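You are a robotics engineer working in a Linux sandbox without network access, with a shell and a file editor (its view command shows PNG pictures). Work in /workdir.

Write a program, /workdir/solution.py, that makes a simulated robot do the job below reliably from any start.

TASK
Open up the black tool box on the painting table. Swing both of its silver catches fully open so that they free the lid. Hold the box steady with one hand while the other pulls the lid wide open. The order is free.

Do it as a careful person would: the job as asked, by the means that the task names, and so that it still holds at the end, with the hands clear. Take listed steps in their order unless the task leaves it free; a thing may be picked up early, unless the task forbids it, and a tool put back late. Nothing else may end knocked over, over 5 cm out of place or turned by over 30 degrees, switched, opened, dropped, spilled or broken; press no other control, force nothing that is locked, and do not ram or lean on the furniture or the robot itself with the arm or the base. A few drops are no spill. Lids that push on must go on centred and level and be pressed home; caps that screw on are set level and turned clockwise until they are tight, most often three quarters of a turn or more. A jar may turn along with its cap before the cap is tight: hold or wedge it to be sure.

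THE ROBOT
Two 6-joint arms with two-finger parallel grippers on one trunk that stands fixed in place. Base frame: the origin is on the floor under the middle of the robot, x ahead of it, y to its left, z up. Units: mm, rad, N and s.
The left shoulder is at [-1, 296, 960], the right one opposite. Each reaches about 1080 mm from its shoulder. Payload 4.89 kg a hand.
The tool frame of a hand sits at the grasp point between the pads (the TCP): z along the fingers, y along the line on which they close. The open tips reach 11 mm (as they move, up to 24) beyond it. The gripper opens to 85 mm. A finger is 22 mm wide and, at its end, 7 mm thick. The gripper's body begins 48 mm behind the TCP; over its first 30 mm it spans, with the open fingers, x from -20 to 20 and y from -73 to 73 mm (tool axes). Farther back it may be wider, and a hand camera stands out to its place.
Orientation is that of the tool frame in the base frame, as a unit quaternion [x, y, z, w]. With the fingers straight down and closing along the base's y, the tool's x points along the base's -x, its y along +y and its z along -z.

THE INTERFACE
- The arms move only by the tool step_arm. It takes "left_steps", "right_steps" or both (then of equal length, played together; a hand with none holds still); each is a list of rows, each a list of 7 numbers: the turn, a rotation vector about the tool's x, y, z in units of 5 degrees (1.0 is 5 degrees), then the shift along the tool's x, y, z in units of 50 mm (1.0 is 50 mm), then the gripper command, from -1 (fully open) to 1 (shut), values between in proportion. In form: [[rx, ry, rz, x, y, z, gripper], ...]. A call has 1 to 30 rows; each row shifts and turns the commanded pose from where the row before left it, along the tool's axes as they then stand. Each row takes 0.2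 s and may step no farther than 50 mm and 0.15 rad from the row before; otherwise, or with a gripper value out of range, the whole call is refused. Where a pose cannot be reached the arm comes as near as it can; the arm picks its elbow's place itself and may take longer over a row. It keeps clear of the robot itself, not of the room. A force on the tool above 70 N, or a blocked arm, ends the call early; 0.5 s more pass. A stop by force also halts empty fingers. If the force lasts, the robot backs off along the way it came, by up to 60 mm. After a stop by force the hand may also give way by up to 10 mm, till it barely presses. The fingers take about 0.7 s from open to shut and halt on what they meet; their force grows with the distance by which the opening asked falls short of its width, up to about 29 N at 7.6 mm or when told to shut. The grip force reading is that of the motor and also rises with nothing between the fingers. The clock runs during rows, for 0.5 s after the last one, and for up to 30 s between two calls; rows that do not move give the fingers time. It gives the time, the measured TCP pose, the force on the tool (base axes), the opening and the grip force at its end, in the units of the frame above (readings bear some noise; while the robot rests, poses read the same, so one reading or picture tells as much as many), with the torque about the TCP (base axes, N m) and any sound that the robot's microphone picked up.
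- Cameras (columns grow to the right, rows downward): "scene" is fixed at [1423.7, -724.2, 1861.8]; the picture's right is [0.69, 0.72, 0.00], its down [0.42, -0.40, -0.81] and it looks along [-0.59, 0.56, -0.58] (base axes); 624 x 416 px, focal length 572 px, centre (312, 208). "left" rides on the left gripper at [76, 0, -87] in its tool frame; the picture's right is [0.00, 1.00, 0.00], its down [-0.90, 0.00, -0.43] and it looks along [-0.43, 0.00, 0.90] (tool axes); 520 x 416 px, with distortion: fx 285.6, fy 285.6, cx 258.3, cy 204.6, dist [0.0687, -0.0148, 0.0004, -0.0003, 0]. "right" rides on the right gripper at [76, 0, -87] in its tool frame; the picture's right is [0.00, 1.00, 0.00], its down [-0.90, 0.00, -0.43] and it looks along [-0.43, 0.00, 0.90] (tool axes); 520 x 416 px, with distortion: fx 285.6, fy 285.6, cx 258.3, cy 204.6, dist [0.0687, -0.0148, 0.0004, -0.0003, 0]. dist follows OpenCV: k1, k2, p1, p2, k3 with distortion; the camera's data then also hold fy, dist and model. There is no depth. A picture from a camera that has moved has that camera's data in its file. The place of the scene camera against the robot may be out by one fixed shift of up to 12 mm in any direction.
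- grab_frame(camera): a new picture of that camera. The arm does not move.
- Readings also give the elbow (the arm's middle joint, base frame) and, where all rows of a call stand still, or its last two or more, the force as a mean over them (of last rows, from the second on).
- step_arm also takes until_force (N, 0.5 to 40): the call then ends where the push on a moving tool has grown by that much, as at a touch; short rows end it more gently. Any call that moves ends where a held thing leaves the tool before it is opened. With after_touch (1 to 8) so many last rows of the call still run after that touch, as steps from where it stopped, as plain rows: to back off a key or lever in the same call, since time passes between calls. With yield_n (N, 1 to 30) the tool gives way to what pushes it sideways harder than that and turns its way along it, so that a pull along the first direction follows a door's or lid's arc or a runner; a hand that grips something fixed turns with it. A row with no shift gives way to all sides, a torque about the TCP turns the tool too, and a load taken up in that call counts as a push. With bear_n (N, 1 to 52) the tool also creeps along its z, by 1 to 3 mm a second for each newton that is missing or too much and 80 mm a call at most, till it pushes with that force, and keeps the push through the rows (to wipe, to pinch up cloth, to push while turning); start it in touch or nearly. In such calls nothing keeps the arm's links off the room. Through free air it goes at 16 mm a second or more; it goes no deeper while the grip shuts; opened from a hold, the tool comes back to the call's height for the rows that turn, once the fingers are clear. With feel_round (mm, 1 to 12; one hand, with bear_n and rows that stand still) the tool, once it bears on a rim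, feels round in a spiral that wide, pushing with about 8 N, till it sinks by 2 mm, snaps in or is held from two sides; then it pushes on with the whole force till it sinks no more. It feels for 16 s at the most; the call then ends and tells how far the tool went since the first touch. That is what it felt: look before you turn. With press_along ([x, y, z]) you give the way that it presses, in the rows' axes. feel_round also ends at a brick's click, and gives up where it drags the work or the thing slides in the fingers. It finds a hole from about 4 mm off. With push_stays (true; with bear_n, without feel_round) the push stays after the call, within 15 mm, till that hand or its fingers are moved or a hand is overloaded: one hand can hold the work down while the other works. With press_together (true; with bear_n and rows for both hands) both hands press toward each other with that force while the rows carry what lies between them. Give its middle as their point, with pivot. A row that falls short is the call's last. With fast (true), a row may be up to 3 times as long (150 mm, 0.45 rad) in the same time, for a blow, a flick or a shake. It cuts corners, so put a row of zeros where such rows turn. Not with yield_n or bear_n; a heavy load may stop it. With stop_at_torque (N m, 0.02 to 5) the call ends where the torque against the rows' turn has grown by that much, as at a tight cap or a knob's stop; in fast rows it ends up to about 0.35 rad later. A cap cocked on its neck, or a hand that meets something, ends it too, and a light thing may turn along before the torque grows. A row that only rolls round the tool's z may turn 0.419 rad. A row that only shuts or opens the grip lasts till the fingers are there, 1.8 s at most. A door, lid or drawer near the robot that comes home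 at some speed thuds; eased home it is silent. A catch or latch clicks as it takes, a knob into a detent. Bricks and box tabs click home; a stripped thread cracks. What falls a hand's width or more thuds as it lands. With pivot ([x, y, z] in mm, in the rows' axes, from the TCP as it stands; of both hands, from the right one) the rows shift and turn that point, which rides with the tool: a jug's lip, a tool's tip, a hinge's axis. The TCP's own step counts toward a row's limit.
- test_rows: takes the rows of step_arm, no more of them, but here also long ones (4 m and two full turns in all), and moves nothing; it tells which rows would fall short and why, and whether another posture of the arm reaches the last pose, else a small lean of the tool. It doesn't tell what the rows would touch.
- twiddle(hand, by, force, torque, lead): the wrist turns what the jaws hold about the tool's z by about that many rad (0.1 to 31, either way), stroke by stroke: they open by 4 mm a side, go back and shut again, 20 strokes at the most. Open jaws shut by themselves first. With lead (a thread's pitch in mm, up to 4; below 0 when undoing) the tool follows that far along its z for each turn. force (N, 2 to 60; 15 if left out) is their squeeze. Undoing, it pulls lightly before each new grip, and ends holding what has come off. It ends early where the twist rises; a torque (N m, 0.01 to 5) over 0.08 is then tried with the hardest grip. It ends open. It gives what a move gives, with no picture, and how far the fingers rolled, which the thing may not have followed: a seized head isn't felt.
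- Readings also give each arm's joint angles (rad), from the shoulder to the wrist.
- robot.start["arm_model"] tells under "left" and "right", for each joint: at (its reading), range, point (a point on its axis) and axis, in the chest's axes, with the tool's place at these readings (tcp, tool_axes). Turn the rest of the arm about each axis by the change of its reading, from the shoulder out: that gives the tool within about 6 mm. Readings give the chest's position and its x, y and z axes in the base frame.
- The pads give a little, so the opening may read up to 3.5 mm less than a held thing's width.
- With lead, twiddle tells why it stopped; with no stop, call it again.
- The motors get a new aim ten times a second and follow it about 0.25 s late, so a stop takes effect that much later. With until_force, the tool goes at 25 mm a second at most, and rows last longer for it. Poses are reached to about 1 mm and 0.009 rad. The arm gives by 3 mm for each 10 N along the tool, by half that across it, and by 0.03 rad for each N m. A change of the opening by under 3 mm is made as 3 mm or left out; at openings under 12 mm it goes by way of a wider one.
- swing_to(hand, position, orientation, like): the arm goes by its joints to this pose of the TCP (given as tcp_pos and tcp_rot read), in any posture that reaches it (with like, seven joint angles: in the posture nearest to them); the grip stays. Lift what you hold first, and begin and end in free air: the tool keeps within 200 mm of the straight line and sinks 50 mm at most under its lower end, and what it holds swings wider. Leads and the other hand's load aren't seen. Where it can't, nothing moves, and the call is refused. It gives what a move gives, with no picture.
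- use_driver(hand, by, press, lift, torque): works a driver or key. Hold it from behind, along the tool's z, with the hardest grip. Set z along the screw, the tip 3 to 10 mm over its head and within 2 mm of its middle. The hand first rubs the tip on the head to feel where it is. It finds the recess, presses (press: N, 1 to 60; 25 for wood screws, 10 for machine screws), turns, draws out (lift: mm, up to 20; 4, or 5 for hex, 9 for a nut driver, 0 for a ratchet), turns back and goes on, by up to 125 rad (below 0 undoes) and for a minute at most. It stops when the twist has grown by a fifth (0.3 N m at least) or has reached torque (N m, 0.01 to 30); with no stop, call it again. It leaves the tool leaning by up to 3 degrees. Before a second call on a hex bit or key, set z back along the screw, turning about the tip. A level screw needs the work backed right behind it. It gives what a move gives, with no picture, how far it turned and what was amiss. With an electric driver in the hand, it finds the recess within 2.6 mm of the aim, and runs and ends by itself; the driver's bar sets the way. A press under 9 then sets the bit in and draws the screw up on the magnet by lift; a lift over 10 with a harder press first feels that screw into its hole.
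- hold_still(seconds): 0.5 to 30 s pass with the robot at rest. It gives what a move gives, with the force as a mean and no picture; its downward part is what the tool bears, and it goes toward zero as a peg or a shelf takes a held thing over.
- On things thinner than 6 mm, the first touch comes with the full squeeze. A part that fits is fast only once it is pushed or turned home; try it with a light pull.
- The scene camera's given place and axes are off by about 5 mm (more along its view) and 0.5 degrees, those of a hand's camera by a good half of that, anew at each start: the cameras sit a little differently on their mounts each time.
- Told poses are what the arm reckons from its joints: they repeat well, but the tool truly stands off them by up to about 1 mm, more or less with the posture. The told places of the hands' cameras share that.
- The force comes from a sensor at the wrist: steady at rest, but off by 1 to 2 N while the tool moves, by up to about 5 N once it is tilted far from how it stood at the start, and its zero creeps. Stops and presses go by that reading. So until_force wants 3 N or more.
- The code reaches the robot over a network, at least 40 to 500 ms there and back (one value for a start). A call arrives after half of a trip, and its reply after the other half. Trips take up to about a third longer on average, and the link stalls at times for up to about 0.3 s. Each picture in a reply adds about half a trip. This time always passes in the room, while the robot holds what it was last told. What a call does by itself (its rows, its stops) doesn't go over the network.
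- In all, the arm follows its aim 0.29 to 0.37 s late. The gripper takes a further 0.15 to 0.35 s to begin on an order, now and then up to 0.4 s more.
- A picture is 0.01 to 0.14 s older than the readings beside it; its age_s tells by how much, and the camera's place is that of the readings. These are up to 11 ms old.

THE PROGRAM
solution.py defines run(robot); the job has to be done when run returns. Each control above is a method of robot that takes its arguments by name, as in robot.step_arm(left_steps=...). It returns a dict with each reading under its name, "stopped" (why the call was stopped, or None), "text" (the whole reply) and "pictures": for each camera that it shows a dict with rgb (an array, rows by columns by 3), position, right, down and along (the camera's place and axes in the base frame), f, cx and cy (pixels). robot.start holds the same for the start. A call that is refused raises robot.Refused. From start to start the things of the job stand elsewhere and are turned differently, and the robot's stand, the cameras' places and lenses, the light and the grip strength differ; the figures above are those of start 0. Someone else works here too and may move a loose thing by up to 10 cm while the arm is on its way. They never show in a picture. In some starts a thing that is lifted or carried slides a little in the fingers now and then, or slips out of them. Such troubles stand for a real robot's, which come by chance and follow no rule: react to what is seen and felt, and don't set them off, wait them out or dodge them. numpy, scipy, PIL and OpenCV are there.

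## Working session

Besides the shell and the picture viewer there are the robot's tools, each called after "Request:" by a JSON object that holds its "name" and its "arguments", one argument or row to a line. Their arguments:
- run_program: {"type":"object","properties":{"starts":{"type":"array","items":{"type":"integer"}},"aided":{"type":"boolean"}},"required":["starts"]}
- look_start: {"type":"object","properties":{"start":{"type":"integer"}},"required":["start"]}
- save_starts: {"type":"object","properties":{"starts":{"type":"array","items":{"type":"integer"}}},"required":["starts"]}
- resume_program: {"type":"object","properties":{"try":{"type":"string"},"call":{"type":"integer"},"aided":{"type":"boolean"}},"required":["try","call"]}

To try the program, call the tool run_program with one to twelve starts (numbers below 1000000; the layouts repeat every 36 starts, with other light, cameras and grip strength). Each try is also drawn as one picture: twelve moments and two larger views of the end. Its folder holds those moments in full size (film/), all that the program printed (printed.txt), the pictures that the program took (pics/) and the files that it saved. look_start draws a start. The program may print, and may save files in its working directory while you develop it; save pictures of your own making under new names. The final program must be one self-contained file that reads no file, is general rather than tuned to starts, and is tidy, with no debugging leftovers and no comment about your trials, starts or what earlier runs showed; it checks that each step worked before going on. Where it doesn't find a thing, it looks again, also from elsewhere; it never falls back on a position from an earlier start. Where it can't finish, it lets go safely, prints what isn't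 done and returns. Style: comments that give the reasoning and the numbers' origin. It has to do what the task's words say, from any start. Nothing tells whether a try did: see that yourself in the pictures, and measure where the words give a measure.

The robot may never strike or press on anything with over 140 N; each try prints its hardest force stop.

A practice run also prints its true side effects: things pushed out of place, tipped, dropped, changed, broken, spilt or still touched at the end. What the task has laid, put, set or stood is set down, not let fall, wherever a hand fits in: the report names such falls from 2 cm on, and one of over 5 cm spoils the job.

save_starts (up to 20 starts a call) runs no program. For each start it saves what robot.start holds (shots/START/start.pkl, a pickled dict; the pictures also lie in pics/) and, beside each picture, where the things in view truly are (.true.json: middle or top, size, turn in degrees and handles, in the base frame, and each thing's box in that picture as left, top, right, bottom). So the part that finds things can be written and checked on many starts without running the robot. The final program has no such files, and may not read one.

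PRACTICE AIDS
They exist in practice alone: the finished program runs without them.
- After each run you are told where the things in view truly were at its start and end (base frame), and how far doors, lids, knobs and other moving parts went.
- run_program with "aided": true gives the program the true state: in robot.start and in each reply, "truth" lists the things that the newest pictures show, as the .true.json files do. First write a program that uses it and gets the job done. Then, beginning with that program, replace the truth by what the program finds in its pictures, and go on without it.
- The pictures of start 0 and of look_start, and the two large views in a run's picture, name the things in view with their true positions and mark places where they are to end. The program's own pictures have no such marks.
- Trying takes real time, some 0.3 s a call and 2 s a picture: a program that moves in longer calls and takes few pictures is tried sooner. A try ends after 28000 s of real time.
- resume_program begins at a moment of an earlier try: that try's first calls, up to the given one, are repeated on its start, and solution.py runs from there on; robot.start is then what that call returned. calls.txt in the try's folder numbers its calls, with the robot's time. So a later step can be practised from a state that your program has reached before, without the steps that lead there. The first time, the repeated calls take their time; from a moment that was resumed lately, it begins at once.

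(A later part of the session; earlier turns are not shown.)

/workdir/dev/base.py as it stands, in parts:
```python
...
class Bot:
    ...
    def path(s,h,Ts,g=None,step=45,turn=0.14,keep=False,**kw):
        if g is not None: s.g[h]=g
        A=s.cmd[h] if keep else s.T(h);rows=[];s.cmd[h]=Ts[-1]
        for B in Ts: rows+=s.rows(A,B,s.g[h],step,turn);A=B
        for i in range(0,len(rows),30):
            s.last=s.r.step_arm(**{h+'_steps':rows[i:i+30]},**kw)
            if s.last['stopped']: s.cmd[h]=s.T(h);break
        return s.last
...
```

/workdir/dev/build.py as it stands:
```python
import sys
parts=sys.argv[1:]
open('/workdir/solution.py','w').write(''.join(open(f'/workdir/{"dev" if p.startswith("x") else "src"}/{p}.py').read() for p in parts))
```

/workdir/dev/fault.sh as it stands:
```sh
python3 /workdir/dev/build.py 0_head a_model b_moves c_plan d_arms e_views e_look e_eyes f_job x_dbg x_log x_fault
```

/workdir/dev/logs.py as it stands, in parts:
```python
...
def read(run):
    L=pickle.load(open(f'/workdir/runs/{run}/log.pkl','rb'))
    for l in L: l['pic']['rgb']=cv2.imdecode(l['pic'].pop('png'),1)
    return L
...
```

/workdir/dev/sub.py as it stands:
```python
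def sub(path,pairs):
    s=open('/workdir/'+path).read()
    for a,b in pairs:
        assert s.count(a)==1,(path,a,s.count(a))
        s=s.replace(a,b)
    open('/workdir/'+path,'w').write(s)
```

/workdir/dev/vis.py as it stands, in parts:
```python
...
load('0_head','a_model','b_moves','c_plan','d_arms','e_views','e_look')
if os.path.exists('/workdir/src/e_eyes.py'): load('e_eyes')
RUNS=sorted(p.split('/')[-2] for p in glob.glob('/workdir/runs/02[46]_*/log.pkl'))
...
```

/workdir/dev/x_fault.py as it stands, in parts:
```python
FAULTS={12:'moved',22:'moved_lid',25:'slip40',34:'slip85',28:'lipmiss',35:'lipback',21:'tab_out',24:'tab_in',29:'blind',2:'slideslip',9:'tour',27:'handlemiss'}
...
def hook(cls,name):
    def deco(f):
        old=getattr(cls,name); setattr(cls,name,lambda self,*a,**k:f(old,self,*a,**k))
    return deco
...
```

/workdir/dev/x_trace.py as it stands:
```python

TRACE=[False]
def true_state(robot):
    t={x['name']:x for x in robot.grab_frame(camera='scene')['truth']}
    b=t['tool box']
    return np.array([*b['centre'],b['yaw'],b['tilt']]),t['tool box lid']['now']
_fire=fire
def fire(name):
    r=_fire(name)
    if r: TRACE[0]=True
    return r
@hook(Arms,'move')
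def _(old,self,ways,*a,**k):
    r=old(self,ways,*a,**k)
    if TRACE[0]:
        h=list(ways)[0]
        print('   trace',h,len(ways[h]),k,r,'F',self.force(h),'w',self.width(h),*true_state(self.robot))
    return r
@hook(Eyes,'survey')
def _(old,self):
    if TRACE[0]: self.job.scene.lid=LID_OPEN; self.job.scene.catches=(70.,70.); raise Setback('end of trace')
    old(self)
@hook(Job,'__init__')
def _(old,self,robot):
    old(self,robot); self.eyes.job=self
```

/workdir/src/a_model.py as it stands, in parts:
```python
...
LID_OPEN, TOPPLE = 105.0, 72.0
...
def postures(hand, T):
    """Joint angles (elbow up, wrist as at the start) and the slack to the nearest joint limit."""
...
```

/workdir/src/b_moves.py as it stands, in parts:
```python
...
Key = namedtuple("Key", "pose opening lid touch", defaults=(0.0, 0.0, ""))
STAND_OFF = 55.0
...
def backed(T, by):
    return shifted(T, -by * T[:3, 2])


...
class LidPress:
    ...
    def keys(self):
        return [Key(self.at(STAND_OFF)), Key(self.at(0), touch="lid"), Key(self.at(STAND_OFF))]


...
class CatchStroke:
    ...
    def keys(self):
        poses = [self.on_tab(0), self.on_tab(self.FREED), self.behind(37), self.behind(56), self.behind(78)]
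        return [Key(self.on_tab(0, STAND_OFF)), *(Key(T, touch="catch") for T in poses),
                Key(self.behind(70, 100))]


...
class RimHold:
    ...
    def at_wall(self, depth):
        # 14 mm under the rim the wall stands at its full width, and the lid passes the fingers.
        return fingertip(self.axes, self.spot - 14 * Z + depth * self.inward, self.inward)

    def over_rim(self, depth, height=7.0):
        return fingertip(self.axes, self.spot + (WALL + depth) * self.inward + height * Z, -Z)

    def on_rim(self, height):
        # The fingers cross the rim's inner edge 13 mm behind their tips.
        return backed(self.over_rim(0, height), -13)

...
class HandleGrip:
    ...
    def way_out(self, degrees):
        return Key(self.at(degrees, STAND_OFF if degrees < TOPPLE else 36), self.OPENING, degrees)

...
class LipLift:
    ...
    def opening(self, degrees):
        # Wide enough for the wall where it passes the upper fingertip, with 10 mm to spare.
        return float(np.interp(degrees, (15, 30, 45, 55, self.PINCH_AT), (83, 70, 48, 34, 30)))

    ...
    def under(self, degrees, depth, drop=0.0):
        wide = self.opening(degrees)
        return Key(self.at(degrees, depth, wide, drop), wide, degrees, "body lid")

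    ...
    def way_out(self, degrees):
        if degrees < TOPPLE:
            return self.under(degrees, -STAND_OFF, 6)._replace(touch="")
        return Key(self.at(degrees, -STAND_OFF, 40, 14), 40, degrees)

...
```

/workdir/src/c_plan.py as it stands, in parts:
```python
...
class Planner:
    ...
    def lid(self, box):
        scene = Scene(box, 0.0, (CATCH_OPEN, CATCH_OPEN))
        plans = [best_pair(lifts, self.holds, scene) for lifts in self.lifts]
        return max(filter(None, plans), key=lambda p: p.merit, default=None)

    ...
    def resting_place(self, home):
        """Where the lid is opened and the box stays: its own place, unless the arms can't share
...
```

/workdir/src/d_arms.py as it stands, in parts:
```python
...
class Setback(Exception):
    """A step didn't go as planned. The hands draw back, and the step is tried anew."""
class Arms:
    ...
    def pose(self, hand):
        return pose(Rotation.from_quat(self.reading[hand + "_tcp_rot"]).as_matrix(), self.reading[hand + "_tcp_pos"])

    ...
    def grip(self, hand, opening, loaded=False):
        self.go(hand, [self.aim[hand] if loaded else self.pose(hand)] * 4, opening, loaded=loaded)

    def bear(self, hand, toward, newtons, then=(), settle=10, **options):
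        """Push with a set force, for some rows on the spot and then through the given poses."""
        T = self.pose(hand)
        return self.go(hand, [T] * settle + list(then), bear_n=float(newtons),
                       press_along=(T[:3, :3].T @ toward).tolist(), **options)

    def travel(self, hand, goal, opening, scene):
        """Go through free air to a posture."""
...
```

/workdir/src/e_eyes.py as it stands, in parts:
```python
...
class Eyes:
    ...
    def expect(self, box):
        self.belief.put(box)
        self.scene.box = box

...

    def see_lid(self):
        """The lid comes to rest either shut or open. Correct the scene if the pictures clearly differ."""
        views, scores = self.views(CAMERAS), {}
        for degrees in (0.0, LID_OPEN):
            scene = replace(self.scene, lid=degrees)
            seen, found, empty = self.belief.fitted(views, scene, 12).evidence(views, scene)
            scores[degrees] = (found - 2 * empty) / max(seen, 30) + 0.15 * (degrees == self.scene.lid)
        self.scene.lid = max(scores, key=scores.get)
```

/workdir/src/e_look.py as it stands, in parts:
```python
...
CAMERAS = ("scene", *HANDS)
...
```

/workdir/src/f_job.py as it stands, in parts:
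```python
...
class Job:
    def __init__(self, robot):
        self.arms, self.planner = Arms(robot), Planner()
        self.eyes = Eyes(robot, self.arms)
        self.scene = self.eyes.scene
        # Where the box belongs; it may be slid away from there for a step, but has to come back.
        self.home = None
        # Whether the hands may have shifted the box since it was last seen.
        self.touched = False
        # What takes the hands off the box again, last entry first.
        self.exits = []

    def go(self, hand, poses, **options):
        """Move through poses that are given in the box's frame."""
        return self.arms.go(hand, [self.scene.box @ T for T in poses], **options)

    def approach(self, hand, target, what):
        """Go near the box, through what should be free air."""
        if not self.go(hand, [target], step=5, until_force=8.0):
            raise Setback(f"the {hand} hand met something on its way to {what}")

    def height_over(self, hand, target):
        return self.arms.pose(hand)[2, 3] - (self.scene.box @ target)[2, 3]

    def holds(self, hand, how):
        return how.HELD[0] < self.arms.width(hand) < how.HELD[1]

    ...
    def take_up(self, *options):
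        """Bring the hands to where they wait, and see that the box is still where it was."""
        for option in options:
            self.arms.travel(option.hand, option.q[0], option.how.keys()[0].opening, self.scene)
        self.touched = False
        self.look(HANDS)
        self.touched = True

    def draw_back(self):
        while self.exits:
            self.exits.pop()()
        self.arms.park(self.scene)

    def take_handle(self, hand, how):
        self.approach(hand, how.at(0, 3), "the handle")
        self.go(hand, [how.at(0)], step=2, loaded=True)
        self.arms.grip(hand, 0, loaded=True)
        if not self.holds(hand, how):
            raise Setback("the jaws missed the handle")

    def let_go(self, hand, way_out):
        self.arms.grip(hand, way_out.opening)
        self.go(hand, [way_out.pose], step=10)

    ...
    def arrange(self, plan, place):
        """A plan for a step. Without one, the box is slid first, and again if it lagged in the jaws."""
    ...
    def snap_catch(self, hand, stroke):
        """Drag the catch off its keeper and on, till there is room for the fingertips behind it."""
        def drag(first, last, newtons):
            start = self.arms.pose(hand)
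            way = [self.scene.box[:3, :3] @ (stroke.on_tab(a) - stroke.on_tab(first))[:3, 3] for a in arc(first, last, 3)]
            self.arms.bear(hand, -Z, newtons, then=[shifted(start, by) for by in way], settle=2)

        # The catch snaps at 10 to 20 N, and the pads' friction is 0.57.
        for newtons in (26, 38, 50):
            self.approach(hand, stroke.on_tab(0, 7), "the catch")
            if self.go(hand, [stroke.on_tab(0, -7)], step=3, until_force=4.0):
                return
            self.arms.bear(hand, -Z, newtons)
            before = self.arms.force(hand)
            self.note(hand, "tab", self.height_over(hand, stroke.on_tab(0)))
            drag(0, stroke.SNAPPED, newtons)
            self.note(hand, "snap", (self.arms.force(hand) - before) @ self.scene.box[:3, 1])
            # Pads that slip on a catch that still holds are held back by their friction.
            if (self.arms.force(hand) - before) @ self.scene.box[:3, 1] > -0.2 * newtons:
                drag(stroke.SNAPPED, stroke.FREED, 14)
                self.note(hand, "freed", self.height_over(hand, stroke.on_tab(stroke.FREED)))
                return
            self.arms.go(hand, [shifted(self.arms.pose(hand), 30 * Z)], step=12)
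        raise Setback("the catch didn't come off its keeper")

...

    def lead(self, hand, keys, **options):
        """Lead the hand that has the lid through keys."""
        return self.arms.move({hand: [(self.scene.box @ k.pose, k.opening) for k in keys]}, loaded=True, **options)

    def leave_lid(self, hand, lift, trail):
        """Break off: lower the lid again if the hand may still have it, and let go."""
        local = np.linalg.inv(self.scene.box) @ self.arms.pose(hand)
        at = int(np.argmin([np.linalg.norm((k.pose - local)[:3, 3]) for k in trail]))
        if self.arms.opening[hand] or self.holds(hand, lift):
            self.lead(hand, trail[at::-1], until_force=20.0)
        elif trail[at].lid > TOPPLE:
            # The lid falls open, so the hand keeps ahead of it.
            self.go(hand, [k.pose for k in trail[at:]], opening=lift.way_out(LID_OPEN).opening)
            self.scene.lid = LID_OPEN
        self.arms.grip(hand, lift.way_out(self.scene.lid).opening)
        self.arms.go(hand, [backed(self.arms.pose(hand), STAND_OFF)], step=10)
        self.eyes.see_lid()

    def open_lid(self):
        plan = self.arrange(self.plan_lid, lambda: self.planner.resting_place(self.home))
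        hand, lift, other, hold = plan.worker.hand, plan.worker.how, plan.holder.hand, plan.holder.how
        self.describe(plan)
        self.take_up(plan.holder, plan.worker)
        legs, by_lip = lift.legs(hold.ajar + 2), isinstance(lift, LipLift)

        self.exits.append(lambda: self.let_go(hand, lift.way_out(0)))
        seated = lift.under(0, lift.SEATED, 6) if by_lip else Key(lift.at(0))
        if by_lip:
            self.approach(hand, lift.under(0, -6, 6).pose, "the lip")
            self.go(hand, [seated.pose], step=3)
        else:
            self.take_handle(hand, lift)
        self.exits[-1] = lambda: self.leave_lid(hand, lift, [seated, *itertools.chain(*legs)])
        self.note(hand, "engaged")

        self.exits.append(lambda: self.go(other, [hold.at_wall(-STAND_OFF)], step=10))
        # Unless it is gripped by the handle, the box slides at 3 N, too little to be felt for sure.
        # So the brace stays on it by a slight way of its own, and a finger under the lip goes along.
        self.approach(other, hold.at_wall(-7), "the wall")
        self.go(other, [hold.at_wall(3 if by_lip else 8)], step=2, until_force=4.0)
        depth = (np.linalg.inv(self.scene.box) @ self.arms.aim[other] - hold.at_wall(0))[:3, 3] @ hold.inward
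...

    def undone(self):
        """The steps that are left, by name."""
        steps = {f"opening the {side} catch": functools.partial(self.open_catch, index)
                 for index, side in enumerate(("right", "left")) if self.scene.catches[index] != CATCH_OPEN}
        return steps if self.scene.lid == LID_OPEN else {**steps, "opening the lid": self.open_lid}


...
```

Request:
{"name": "run_program", "arguments": {
  "starts": [179,169],
  "aided": true
}}

```text
start 179: the program ran to its end; ended at 280 s after 107 calls; force stops 0; side effects: toolbox was pushed out of place; picture: runs/029_start179/film.png
truly, at the start (base frame, mm): left tool box catch middle [757.0, 362.0, 1046.0], turned to 0.0 degrees (shut 0.0, open 70.0); right tool box catch middle [576.0, 178.0, 1046.0], turned to 0.0 degrees (shut 0.0, open 70.0); tool box middle [747.0, 191.0, 961.0], turned -134.0 degrees; tool box lid middle [745.0, 193.0, 1086.0], turned to -0.0 degrees (shut 0.0, open 105.0)
truly, at the end (base frame, mm): left tool box catch middle [644.0, 436.0, 1014.0], turned to 70.0 degrees (shut 0.0, open 70.0); right tool box catch middle [555.0, 195.0, 1014.0], turned to 70.0 degrees (shut 0.0, open 70.0); tool box middle [734.0, 266.0, 962.0], turned -110.0 degrees; tool box lid middle [731.0, 267.0, 1086.0], turned to -0.0 degrees (shut 0.0, open 105.0)
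truly, parts that move: left tool box catch turns from 0 (shut) to 70 (open) degrees: 0 at the start, 0 to 70 on the way, 70 at the end; right tool box catch turns from 0 (shut) to 70 (open) degrees: 0 at the start, 0 to 70 on the way, 70 at the end; tool box lid turns from 0 (shut) to 105 (open) degrees: -0 at the start, -0 to 58.8 on the way, -0 at the end
> survey 56.5  [747.6 191.7  45.7] 69/76/0 94/100/0 26/26/0 99/128/0 105/137/0 104/104/0 110/111/0 
> follow 70.6 True [-0.3 -0.2 -0. ] 117/167/0 
> follow 77.7 True [0.3 0.  0. ] 88/109/0 
r press -1.1 F[2 0 41] w0; l tab -0.3 F[-1 4 26] w0; l snap 0.7 F[-2 4 24] w0; l freed 8.9 F[-1 9 11] w0; l stop -3.0 F[-4 2 17] w0
> follow 134.9 True [ 0.1  0.1 -0. ] 93/111/0 
> follow 142.1 True [ 0.2 -0.1  0. ] 57/76/0 
r press -0.7 F[3 -1 42] w0; l tab -0.4 F[-2 2 26] w0; l snap 2.8 F[-3 5 26] w0; l freed 7.3 F[-3 9 10] w0; l stop -3.0 F[-3 1 15] w0
lid 7.8 left (5, (4, -8, 15), 0) holder [-230.   72.] [ 1.   0.  -0.3] [ 0. -1.  0.] 14
> follow 205.1 True [-0.8 -0.4 -0.1] 122/141/0 
l engaged F[-2 1 1] w84; r brace 3.0 F[-1 0 2] w0; l ajar F[-5 -1 -3] w84; r ajar F[0 1 1] w0; r rim 4.3 F[4 1 19] w0
*** fault lipback
l leg F[0 3 10] w12; r 104 F[3 -1 19] w0
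Setback: the lid stuck or slipped
   trace right 2 {'step': 8} True F [1.6 3.8 5.8] w 0.0 [ 747.  194.  962. -133.    0.] 58.8
   trace right 1 {'step': 8} True F [0.2 2.  1.6] w 0.0 [ 747.  194.  962. -133.    0.] 58.8
   trace right 1 {'step': 10} True F [0.  2.2 2.6] w 0.0 [ 747.  194.  962. -133.    0.] 58.8
   trace left 36 {'loaded': True, 'until_force': 20.0} True F [ 2.3 -5.  10.4] w 83.1 [ 731.  213.  962. -132.    0.] 3.4
   trace left 4 {'loaded': False} True F [ 2.1 -5.1  9.8] w 83.1 [ 731.  213.  962. -132.    0.] 3.4
   trace left 1 {'step': 10} True F [-0.8 -3.2 -2.6] w 83.6 [ 713.  233.  962. -129.    0.] 4.0
> see_lid 256.5  [ 0.  0. -0.] 64/94/0 69/354/76 0.0
   trace right 50 {'step': 48} True F [-0.5  0.1  0.5] w 0.0 [ 713.  233.  962. -129.    0.] 4.0
   trace left 33 {'step': 48} True F [ 0.4 -0.2 -1.1] w 83.1 [ 734.  266.  962. -110.    0.] -0.0
Setback: end of trace
The catches and the lid are open.

start 169: the program ran to its end; ended at 256 s after 105 calls; force stops 0; side effects: none; picture: runs/029_start169/film.png
truly, at the start (base frame, mm): left tool box catch middle [629.0, 249.0, 1046.0], turned to 0.0 degrees (shut 0.0, open 70.0); right tool box catch middle [883.0, 205.0, 1046.0], turned to 0.0 degrees (shut 0.0, open 70.0); tool box middle [775.0, 338.0, 961.0], turned -10.0 degrees; tool box lid middle [775.0, 335.0, 1086.0], turned to -0.0 degrees (shut 0.0, open 105.0)
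truly, at the end (base frame, mm): left tool box catch middle [632.0, 170.0, 1014.0], turned to 70.0 degrees (shut 0.0, open 70.0); right tool box catch middle [890.0, 161.0, 1014.0], turned to 70.0 degrees (shut 0.0, open 70.0); tool box middle [766.0, 309.0, 962.0], turned -2.0 degrees; tool box lid middle [766.0, 306.0, 1086.0], turned to -0.0 degrees (shut 0.0, open 105.0)
truly, parts that move: left tool box catch turns from 0 (shut) to 70 (open) degrees: 0 at the start, 0 to 70 on the way, 70 at the end; right tool box catch turns from 0 (shut) to 70 (open) degrees: 0 at the start, 0 to 70 on the way, 70 at the end; tool box lid turns from 0 (shut) to 105 (open) degrees: -0 at the start, -0 to 13 on the way, -0 at the end; hot-air gun switch turns from 0 (shut) to 50 (open) degrees: -0 at the start, -0 to -0 on the way, -0 at the end
> survey 55.1  [774.5 338.5 170.4] 154/155/0 63/69/0 0/0/0 88/90/0 89/89/0 127/139/0 139/149/0 
> follow 64.8 True [-0.1  0.2 -0.1] 174/185/0 
> follow 71.5 True [ 0.1 -0.1  0. ] 126/138/0 
l press -1.4 F[-3 0 42] w0; r tab -1.3 F[-3 -2 26] w0; r snap 13.0 F[0 11 23] w0; r freed 2.2 F[2 12 11] w0; r stop 2.9 F[0 0 16] w0
> follow 124.9 True [ 0.   0.1 -0. ] 197/217/0 
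> follow 131.3 True [ 0.2  0.1 -0. ] 147/153/0 
l press -1.1 F[3 0 44] w0; r tab -2.9 F[-1 1 25] w0; r snap 7.6 F[1 9 23] w0; r freed -1.0 F[3 9 8] w0; r stop -4.3 F[-1 0 15] w0
lid 6.7 left [-0.5  0.  -0.9] holder [195. 100.] [ 0.  -1.  -0.3] [-1. -0.  0.] 12
> follow 189.9 True [ 0.3 -0.  -0. ] 171/176/0 
l engaged F[-1 0 1] w22; r brace -0.1 F[1 1 -1] w0; l ajar F[0 -2 -7] w22; r ajar F[3 4 -1] w0; r rim 5.2 F[0 -2 19] w0
*** fault slip40
   trace left 31 {'loaded': True} True F [0.1 1.5 0.2] w 0.0 [775. 340. 962. -10.   0.] 6.9
l leg F[0 -1 0] w0; r 104 F[-1 -3 20] w0
Setback: the lid stuck or slipped
   trace right 2 {'step': 8} True F [0.3 5.  8. ] w 0.0 [771. 335. 962.  -8.   0.] 7.0
   trace right 1 {'step': 8} True F [ 0.   0.4 -1.5] w 0.0 [766. 326. 962.  -6.   0.] 6.9
   trace right 1 {'step': 10} True F [ 5.2 -0.9 57. ] w 0.0 [757. 304. 974.  -3.   8.] 6.6
   trace left 4 {'loaded': False} True F [0.  1.8 0. ] w 46.3 [757. 303. 974.  -3.   8.] 6.6
   trace left 1 {'step': 10} True F [ 0.2  1.5 -0.3] w 46.3 [757. 303. 974.  -3.   8.] 6.6
> see_lid 234.0  [-0.  0. -0.] 142/257/0 50/356/101 0.0
   trace right 39 {'step': 48} True F [ 0.   0.1 -0.8] w 0.0 [766. 309. 962.  -2.   0.] -0.0
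   trace left 17 {'step': 48} True F [ 0.4 -0.1  0.1] w 46.3 [766. 309. 962.  -2.   0.] -0.0
   trace right 5 {'step': 48} True F [ 0.7  0.  -0.5] w 0.0 [766. 309. 962.  -2.   0.] -0.0
Setback: end of trace
The catches and the lid are open.
```

```bash
cd /workdir && cp -r src src_v3 && python3 - <<'EOF'
import sys,re; sys.path.insert(0,'dev')
from sub import sub
p='src/f_job.py'
s=open(p).read()
# drop the debugging notes
s=''.join(l for l in s.splitlines(True) if 'self.note(' not in l and 'self.describe(' not in l)
a=s.index('    def lead(self, hand, keys'); b=s.index('    def undone(self)')
s=s[:a]+'''    def lead(self, hand, keys, **options):
        """Lead the hand that has the lid through keys."""
        self.trail += keys
        return self.arms.move({hand: [(self.scene.box @ k.pose, k.opening) for k in keys]}, loaded=True, **options)

    def take_lid(self, hand, lift):
        """Get hold of the lid, at the angle at which it rests."""
        degrees = self.scene.lid
        if isinstance(lift, LipLift):
            seated = lift.under(degrees, lift.SEATED, 6)
            self.approach(hand, lift.under(degrees, -6, 6).pose, "the lip")
            self.go(hand, [seated.pose], step=3)
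        else:
            seated = Key(lift.at(degrees), 0, degrees)
            self.take_handle(hand, lift)
        self.trail = [seated]

    def leave_lid(self, hand, lift, angles):
        """Break off: lower the lid if the hand may still have it, let go, and see where it rests."""
        if self.trail:
            local = np.linalg.inv(self.scene.box) @ self.arms.pose(hand)
            at = int(np.argmin([np.linalg.norm((k.pose - local)[:3, 3]) for k in self.trail]))
            if self.arms.opening[hand] or self.holds(hand, lift):
                self.lead(hand, self.trail[at::-1], until_force=20.0)
            elif self.trail[at].lid > TOPPLE:
                # The lid falls open, so the hand keeps ahead of it.
                self.go(hand, [k.pose for k in self.trail[at:]], opening=lift.way_out(LID_OPEN).opening)
                self.scene.lid = LID_OPEN
        self.trail = []
        self.arms.grip(hand, lift.way_out(self.scene.lid).opening)
        self.arms.go(hand, [backed(self.arms.pose(hand), STAND_OFF)], step=10)
        self.eyes.see_lid(angles)

    def lift_ajar(self, plan, keys):
        """Raise the lid a little, with the holding hand braced against a wall."""
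        hand, lift, other, hold = plan.worker.hand, plan.worker.how, plan.holder.hand, plan.holder.how
        by_lip = isinstance(lift, LipLift)
        self.exits.append(lambda: self.go(other, [hold.at_wall(-STAND_OFF)], step=10))
        # Unless it is gripped by the handle, the box slides at 3 N, too little to be felt for sure.
        # So the brace stays on it by a slight way of its own, and a finger under the lip goes along.
        self.approach(other, hold.at_wall(-7), "the wall")
        self.go(other, [hold.at_wall(3 if by_lip else 8)], step=2, until_force=4.0)
        depth = (np.linalg.inv(self.scene.box) @ self.arms.aim[other] - hold.at_wall(0))[:3, 3] @ hold.inward
        ways = depth + np.linspace(0.5, 2.5, len(keys))
        boxes = [self.scene.box @ pose(place=by_lip * way * hold.inward) for way in ways]
        self.trail += keys
        went = self.arms.move({hand: [(box @ k.pose, k.opening) for box, k in zip(boxes, keys)],
                               other: [(self.scene.box @ hold.at_wall(way), 0) for way in ways]}, loaded=True)
        self.eyes.expect(boxes[-1])
        if not (went and (by_lip or self.holds(hand, lift))):
            raise Setback("the lid didn't rise")

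    def hold_rim(self, hand, hold):
        """Go from the wall in under the lid, and bear down. A lid that hadn't risen would be in the way."""
        self.go(hand, [hold.at_wall(-14), hold.over_rim(-18)], step=8, loaded=True)
        self.exits[-1] = lambda: self.go(hand, [hold.over_rim(-STAND_OFF)], step=8)
        self.approach(hand, hold.over_rim(0), "the rim")
        self.exits.append(lambda: self.go(hand, [hold.on_rim(7), hold.over_rim(0)], step=8))
        self.go(hand, [hold.on_rim(7)], step=4)
        self.arms.bear(hand, -Z, 20, push_stays=True)
        if not -8 < self.height_over(hand, hold.on_rim(0)) < 12:
            raise Setback("the holding hand didn't find the rim")

    def swing_lid(self, option, first, second, last):
        """Lead the lid from ajar through the second and last leg to wide open, and let go of it."""
        hand, lift, leg = option.hand, option.how, second
        for retries in (2, 1, 0):
            if all(self.lead(hand, keys) and self.holds(hand, lift) for keys in (leg, last)):
                self.scene.lid, self.trail = LID_OPEN, []
                self.let_go(hand, lift.way_out(LID_OPEN))
                return
            if not retries:
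                raise Setback("the lid stuck or slipped")
            # A lid that comes down rests on the holding fingers, 4 to 18 degrees open. They would
            # drag the box if they drew back now, so they stay, and the lid is taken anew from there.
            self.leave_lid(hand, lift, (*range(4, 19), LID_OPEN))
            if self.scene.lid == LID_OPEN:
                return
            waiting = lift.way_out(self.scene.lid)
            self.arms.travel(hand, postures(hand, self.scene.box @ waiting.pose)[0][0], waiting.opening, self.scene)
            self.take_lid(hand, lift)
            leg = [k for k in first + second if k.lid > self.scene.lid]

    def open_lid(self):
        plan = self.arrange(self.plan_lid, lambda: self.planner.resting_place(self.home))
        hand, lift, other, hold = plan.worker.hand, plan.worker.how, plan.holder.hand, plan.holder.how
        legs = lift.legs(hold.ajar + 2)
        self.take_up(plan.holder, plan.worker)
        self.exits.append(lambda: self.leave_lid(hand, lift, (0.0, LID_OPEN)))
        self.take_lid(hand, lift)
        self.lift_ajar(plan, legs[0])
        self.hold_rim(other, hold)
        self.swing_lid(plan.worker, *legs)
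        self.exits = [lambda: self.go(other, [hold.on_rim(18), hold.keys()[-1].pose], step=10)]
        self.draw_back()
        self.eyes.see_lid((0.0, LID_OPEN))
        if self.scene.lid != LID_OPEN:
            raise Setback("the lid didn't stay open")

'''+s[b:]
open(p,'w').write(s)
sub(p,[('''        self.exits = []

''','''        self.exits = []
        # The keys along which a hand has come since it took the lid.
        self.trail = []

'''),
('''        self.approach(hand, how.at(0, 3), "the handle")
        self.go(hand, [how.at(0)], step=2, loaded=True)
''','''        self.approach(hand, how.at(self.scene.lid, 3), "the handle")
        self.go(hand, [how.at(self.scene.lid)], step=2, loaded=True)
''')])
sub('src/e_eyes.py',[('''    def see_lid(self):
        """The lid comes to rest either shut or open. Correct the scene if the pictures clearly differ."""
        views, scores = self.views(CAMERAS), {}
        for degrees in (0.0, LID_OPEN):
''','''    def see_lid(self, angles):
        """Find at which of these angles the lid rests. What was expected stands unless the pictures clearly differ."""
        views, scores = self.views(CAMERAS), {}
        for degrees in angles:
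''')])
EOF
cat > dev/x_dbg.py <<'EOF'

_move=Arms.move
def move(self,*a,**k):
    r=_move(self,*a,**k)
    x=[l[:150] for l in self.reading['text'].split('\n') if not l.startswith(('left_','right_','chest','time')) and 'joints allow' not in l and 'click' not in l and not ('as was asked' in l and k.get('until_force')==4)]
    if x: print('  !',self.reading['time_s'],x)
    return r
Arms.move=move
EOF
python3 - <<'EOF'
import sys; sys.path.insert(0,'/workdir/dev')
from sub import sub
sub('/workdir/dev/x_trace.py',[('''@hook(Eyes,'survey')
def _(old,self):
    if TRACE[0]: self.job.scene.lid=LID_OPEN; self.job.scene.catches=(70.,70.); raise Setback('end of trace')
    old(self)
''','''@hook(Eyes,'survey')
def _(old,self):
    TRACE[0]=False
    old(self)
''')])
EOF
cat > dev/x_fault2.py <<'EOF'
FAULTS.update({12:'slip40',22:'slip40',25:'slip40',34:'slip85',28:'slip40',35:'lipback',21:'slip40',24:'lipback',29:'slip40',2:'slip40',9:'slip85',27:'handlemiss'})
EOF
python3 dev/build.py 0_head a_model b_moves c_plan d_arms e_views e_look e_eyes f_job x_dbg x_log x_fault x_trace x_fault2 && python3 -c "import solution"; grep -h "^lid" runs/028*/printed.txt | cut -c1-120; grep -c . runs/028*/printed.txt; python3 -m pyflakes --version; python3 -m pycodestyle --version; python3 -m pylint --version
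```

```text
lid 6.4 right [ 0.8  0.  -0.6] holder [-230.   72.] [ 1.   0.  -0.3] [0.3 0.  1. ] 14
lid 6.7 left (-20, (12, 0, 15), 180) holder [-195.  100.] [ 0.  -1.  -0.3] [-1. -0.  0.] 12
lid 6.8 right [-0.8 -0.1 -0.6] holder [-230.   35.] [ 1.   0.  -0.3] [0.3 0.  1. ] 17
lid 7.2 right (0, (4, -8, 15), 180) holder [195. 100.] [-0.2 -0.9 -0.4] [-0.1 -0.4  0.9] 12
lid 6.5 left (20, (12, -8, 15), 0) holder [-230.   72.] [ 1.   0.  -0.3] [ 0. -1.  0.] 14
lid 6.5 left (30, (12, 0, 15), 0) holder [-230.   72.] [ 1.   0.  -0.3] [ 0. -1.  0.] 14
lid 7.4 right (-10, (4, -8, 15), 0) holder [230.  72.] [-1.   0.  -0.3] [-0.  1.  0.] 14
lid 6.7 left [-0.5  0.  -0.9] holder [195. 100.] [ 0.  -1.  -0.3] [-1. -0.  0.] 12
lid 7.2 left [-0.2  0.  -1. ] holder [195. 100.] [-0.2 -0.9 -0.3] [-1.   0.2  0. ] 12
lid 6.3 left [-0.7  0.  -0.7] holder [230.  72.] [-1.   0.  -0.3] [-0.  1.  0.] 14
lid 6.3 left [-0.7  0.  -0.7] holder [230.  72.] [-1.   0.  -0.3] [-0.  1.  0.] 14
lid 7.5 right (5, (4, -8, 15), 180) holder [195. 100.] [-0.2 -0.9 -0.3] [ 1.  -0.2 -0. ] 12
lid 7.3 right (10, (12, 0, 15), 180) holder [195. 100.] [ 0.  -0.9 -0.4] [ 1.  0. -0.] 12
lid 7.4 left [ 0.3  0.  -1. ] holder [230.  72.] [-1.   0.  -0.3] [-0.  1.  0.] 14
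lid 7.8 left (5, (4, -8, 15), 0) holder [-230.   72.] [ 1.   0.  -0.3] [ 0. -1.  0.] 14
lid 7.8 left (5, (4, -8, 15), 0) holder [-230.   72.] [ 1.   0.  -0.3] [ 0. -1.  0.] 14
runs/028_start146/printed.txt:22
runs/028_start153/printed.txt:15
runs/028_start156/printed.txt:18
runs/028_start165/printed.txt:18
runs/028_start166/printed.txt:19
runs/028_start168/printed.txt:20
runs/028_start169/printed.txt:22
runs/028_start171/printed.txt:20
runs/028_start172/printed.txt:15
runs/028_start173/printed.txt:15
runs/028_start178/printed.txt:16
runs/028_start179/printed.txt:24Traceback (most recent call last):
  File "<stdin>", line 3, in <module>
  File "/workdir/dev/sub.py", line 2, in sub
    s=open('/workdir/'+path).read()
      ~~~~^^^^^^^^^^^^^^^^^^
FileNotFoundError: [Errno 2] No such file or directory: '/workdir//workdir/dev/x_trace.py'
python3.13: No module named pyflakes
python3.13: No module named pycodestyle
python3.13: No module named pylint
```

```bash
cd /workdir && python3 - <<'EOF'
import sys; sys.path.insert(0,'/workdir/dev')
from sub import sub
sub('dev/x_trace.py',[('''    if TRACE[0]: self.job.scene.lid=LID_OPEN; self.job.scene.catches=(70.,70.); raise Setback('end of trace')
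''','''    TRACE[0]=False
''')])
sub('src/f_job.py',[('''        self.trail += keys
        return self.arms.move''','''        return self.arms.move'''),
('''        self.trail += keys
        went =''','''        went ='''),
('def take_lid(self, hand, lift):','def take_lid(self, hand, lift, legs):'),
('''        self.trail = [seated]
''','''        self.trail = [seated, *(k for k in itertools.chain(*legs) if k.lid > degrees)]
'''),
('''        if self.trail:
            local = np.linalg.inv(self.scene.box) @ self.arms.pose(hand)
            at = int(np.argmin([np.linalg.norm((k.pose - local)[:3, 3]) for k in self.trail]))
            if self.arms.opening[hand] or self.holds(hand, lift):
                self.lead(hand, self.trail[at::-1], until_force=20.0)
            elif self.trail[at].lid > TOPPLE:
                # The lid falls open, so the hand keeps ahead of it.
                self.go(hand, [k.pose for k in self.trail[at:]], opening=lift.way_out(LID_OPEN).opening)
                self.scene.lid = LID_OPEN
        self.trail = []
''','''        trail, self.trail = self.trail, []
        if trail:
            local = np.linalg.inv(self.scene.box) @ self.arms.pose(hand)
            at = int(np.argmin([np.linalg.norm((k.pose - local)[:3, 3]) for k in trail]))
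            if self.arms.opening[hand] or self.holds(hand, lift):
                self.lead(hand, trail[at::-1], until_force=20.0)
            elif trail[at].lid > TOPPLE:
                # The lid falls open, so the hand keeps ahead of it.
                self.go(hand, [k.pose for k in trail[at:]], opening=lift.way_out(LID_OPEN).opening)
                self.scene.lid = LID_OPEN
'''),
('''    def swing_lid(self, option, first, second, last):
        """Lead the lid from ajar through the second and last leg to wide open, and let go of it."""
        hand, lift, leg = option.hand, option.how, second
        for retries in (2, 1, 0):
            if all(self.lead(hand, keys) and self.holds(hand, lift) for keys in (leg, last)):
''','''    def swing_lid(self, hand, lift, legs):
        """Lead the lid from ajar to wide open, and let go of it."""
        to_go = legs[1:]
        for retries in (2, 1, 0):
            if all(self.lead(hand, keys) and self.holds(hand, lift) for keys in to_go):
'''),
('''            self.take_lid(hand, lift)
            leg = [k for k in first + second if k.lid > self.scene.lid]
''','''            self.take_lid(hand, lift, legs)
            to_go = [k for k in legs[0] + legs[1] if k.lid > self.scene.lid], legs[2]
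'''),
('''        self.take_lid(hand, lift)
        self.lift_ajar''','''        self.take_lid(hand, lift, legs)
        self.lift_ajar'''),
('self.swing_lid(plan.worker, *legs)','self.swing_lid(hand, lift, legs)'),
('''        # The keys along which a hand has come since it took the lid.
''','''        # While a hand has the lid: its keys from where it took the lid to wide open.
''')])
EOF
python3 dev/build.py 0_head a_model b_moves c_plan d_arms e_views e_look e_eyes f_job x_dbg x_log x_fault x_trace x_fault2 && python3 -c "import solution"
```

```text
(no output)
```

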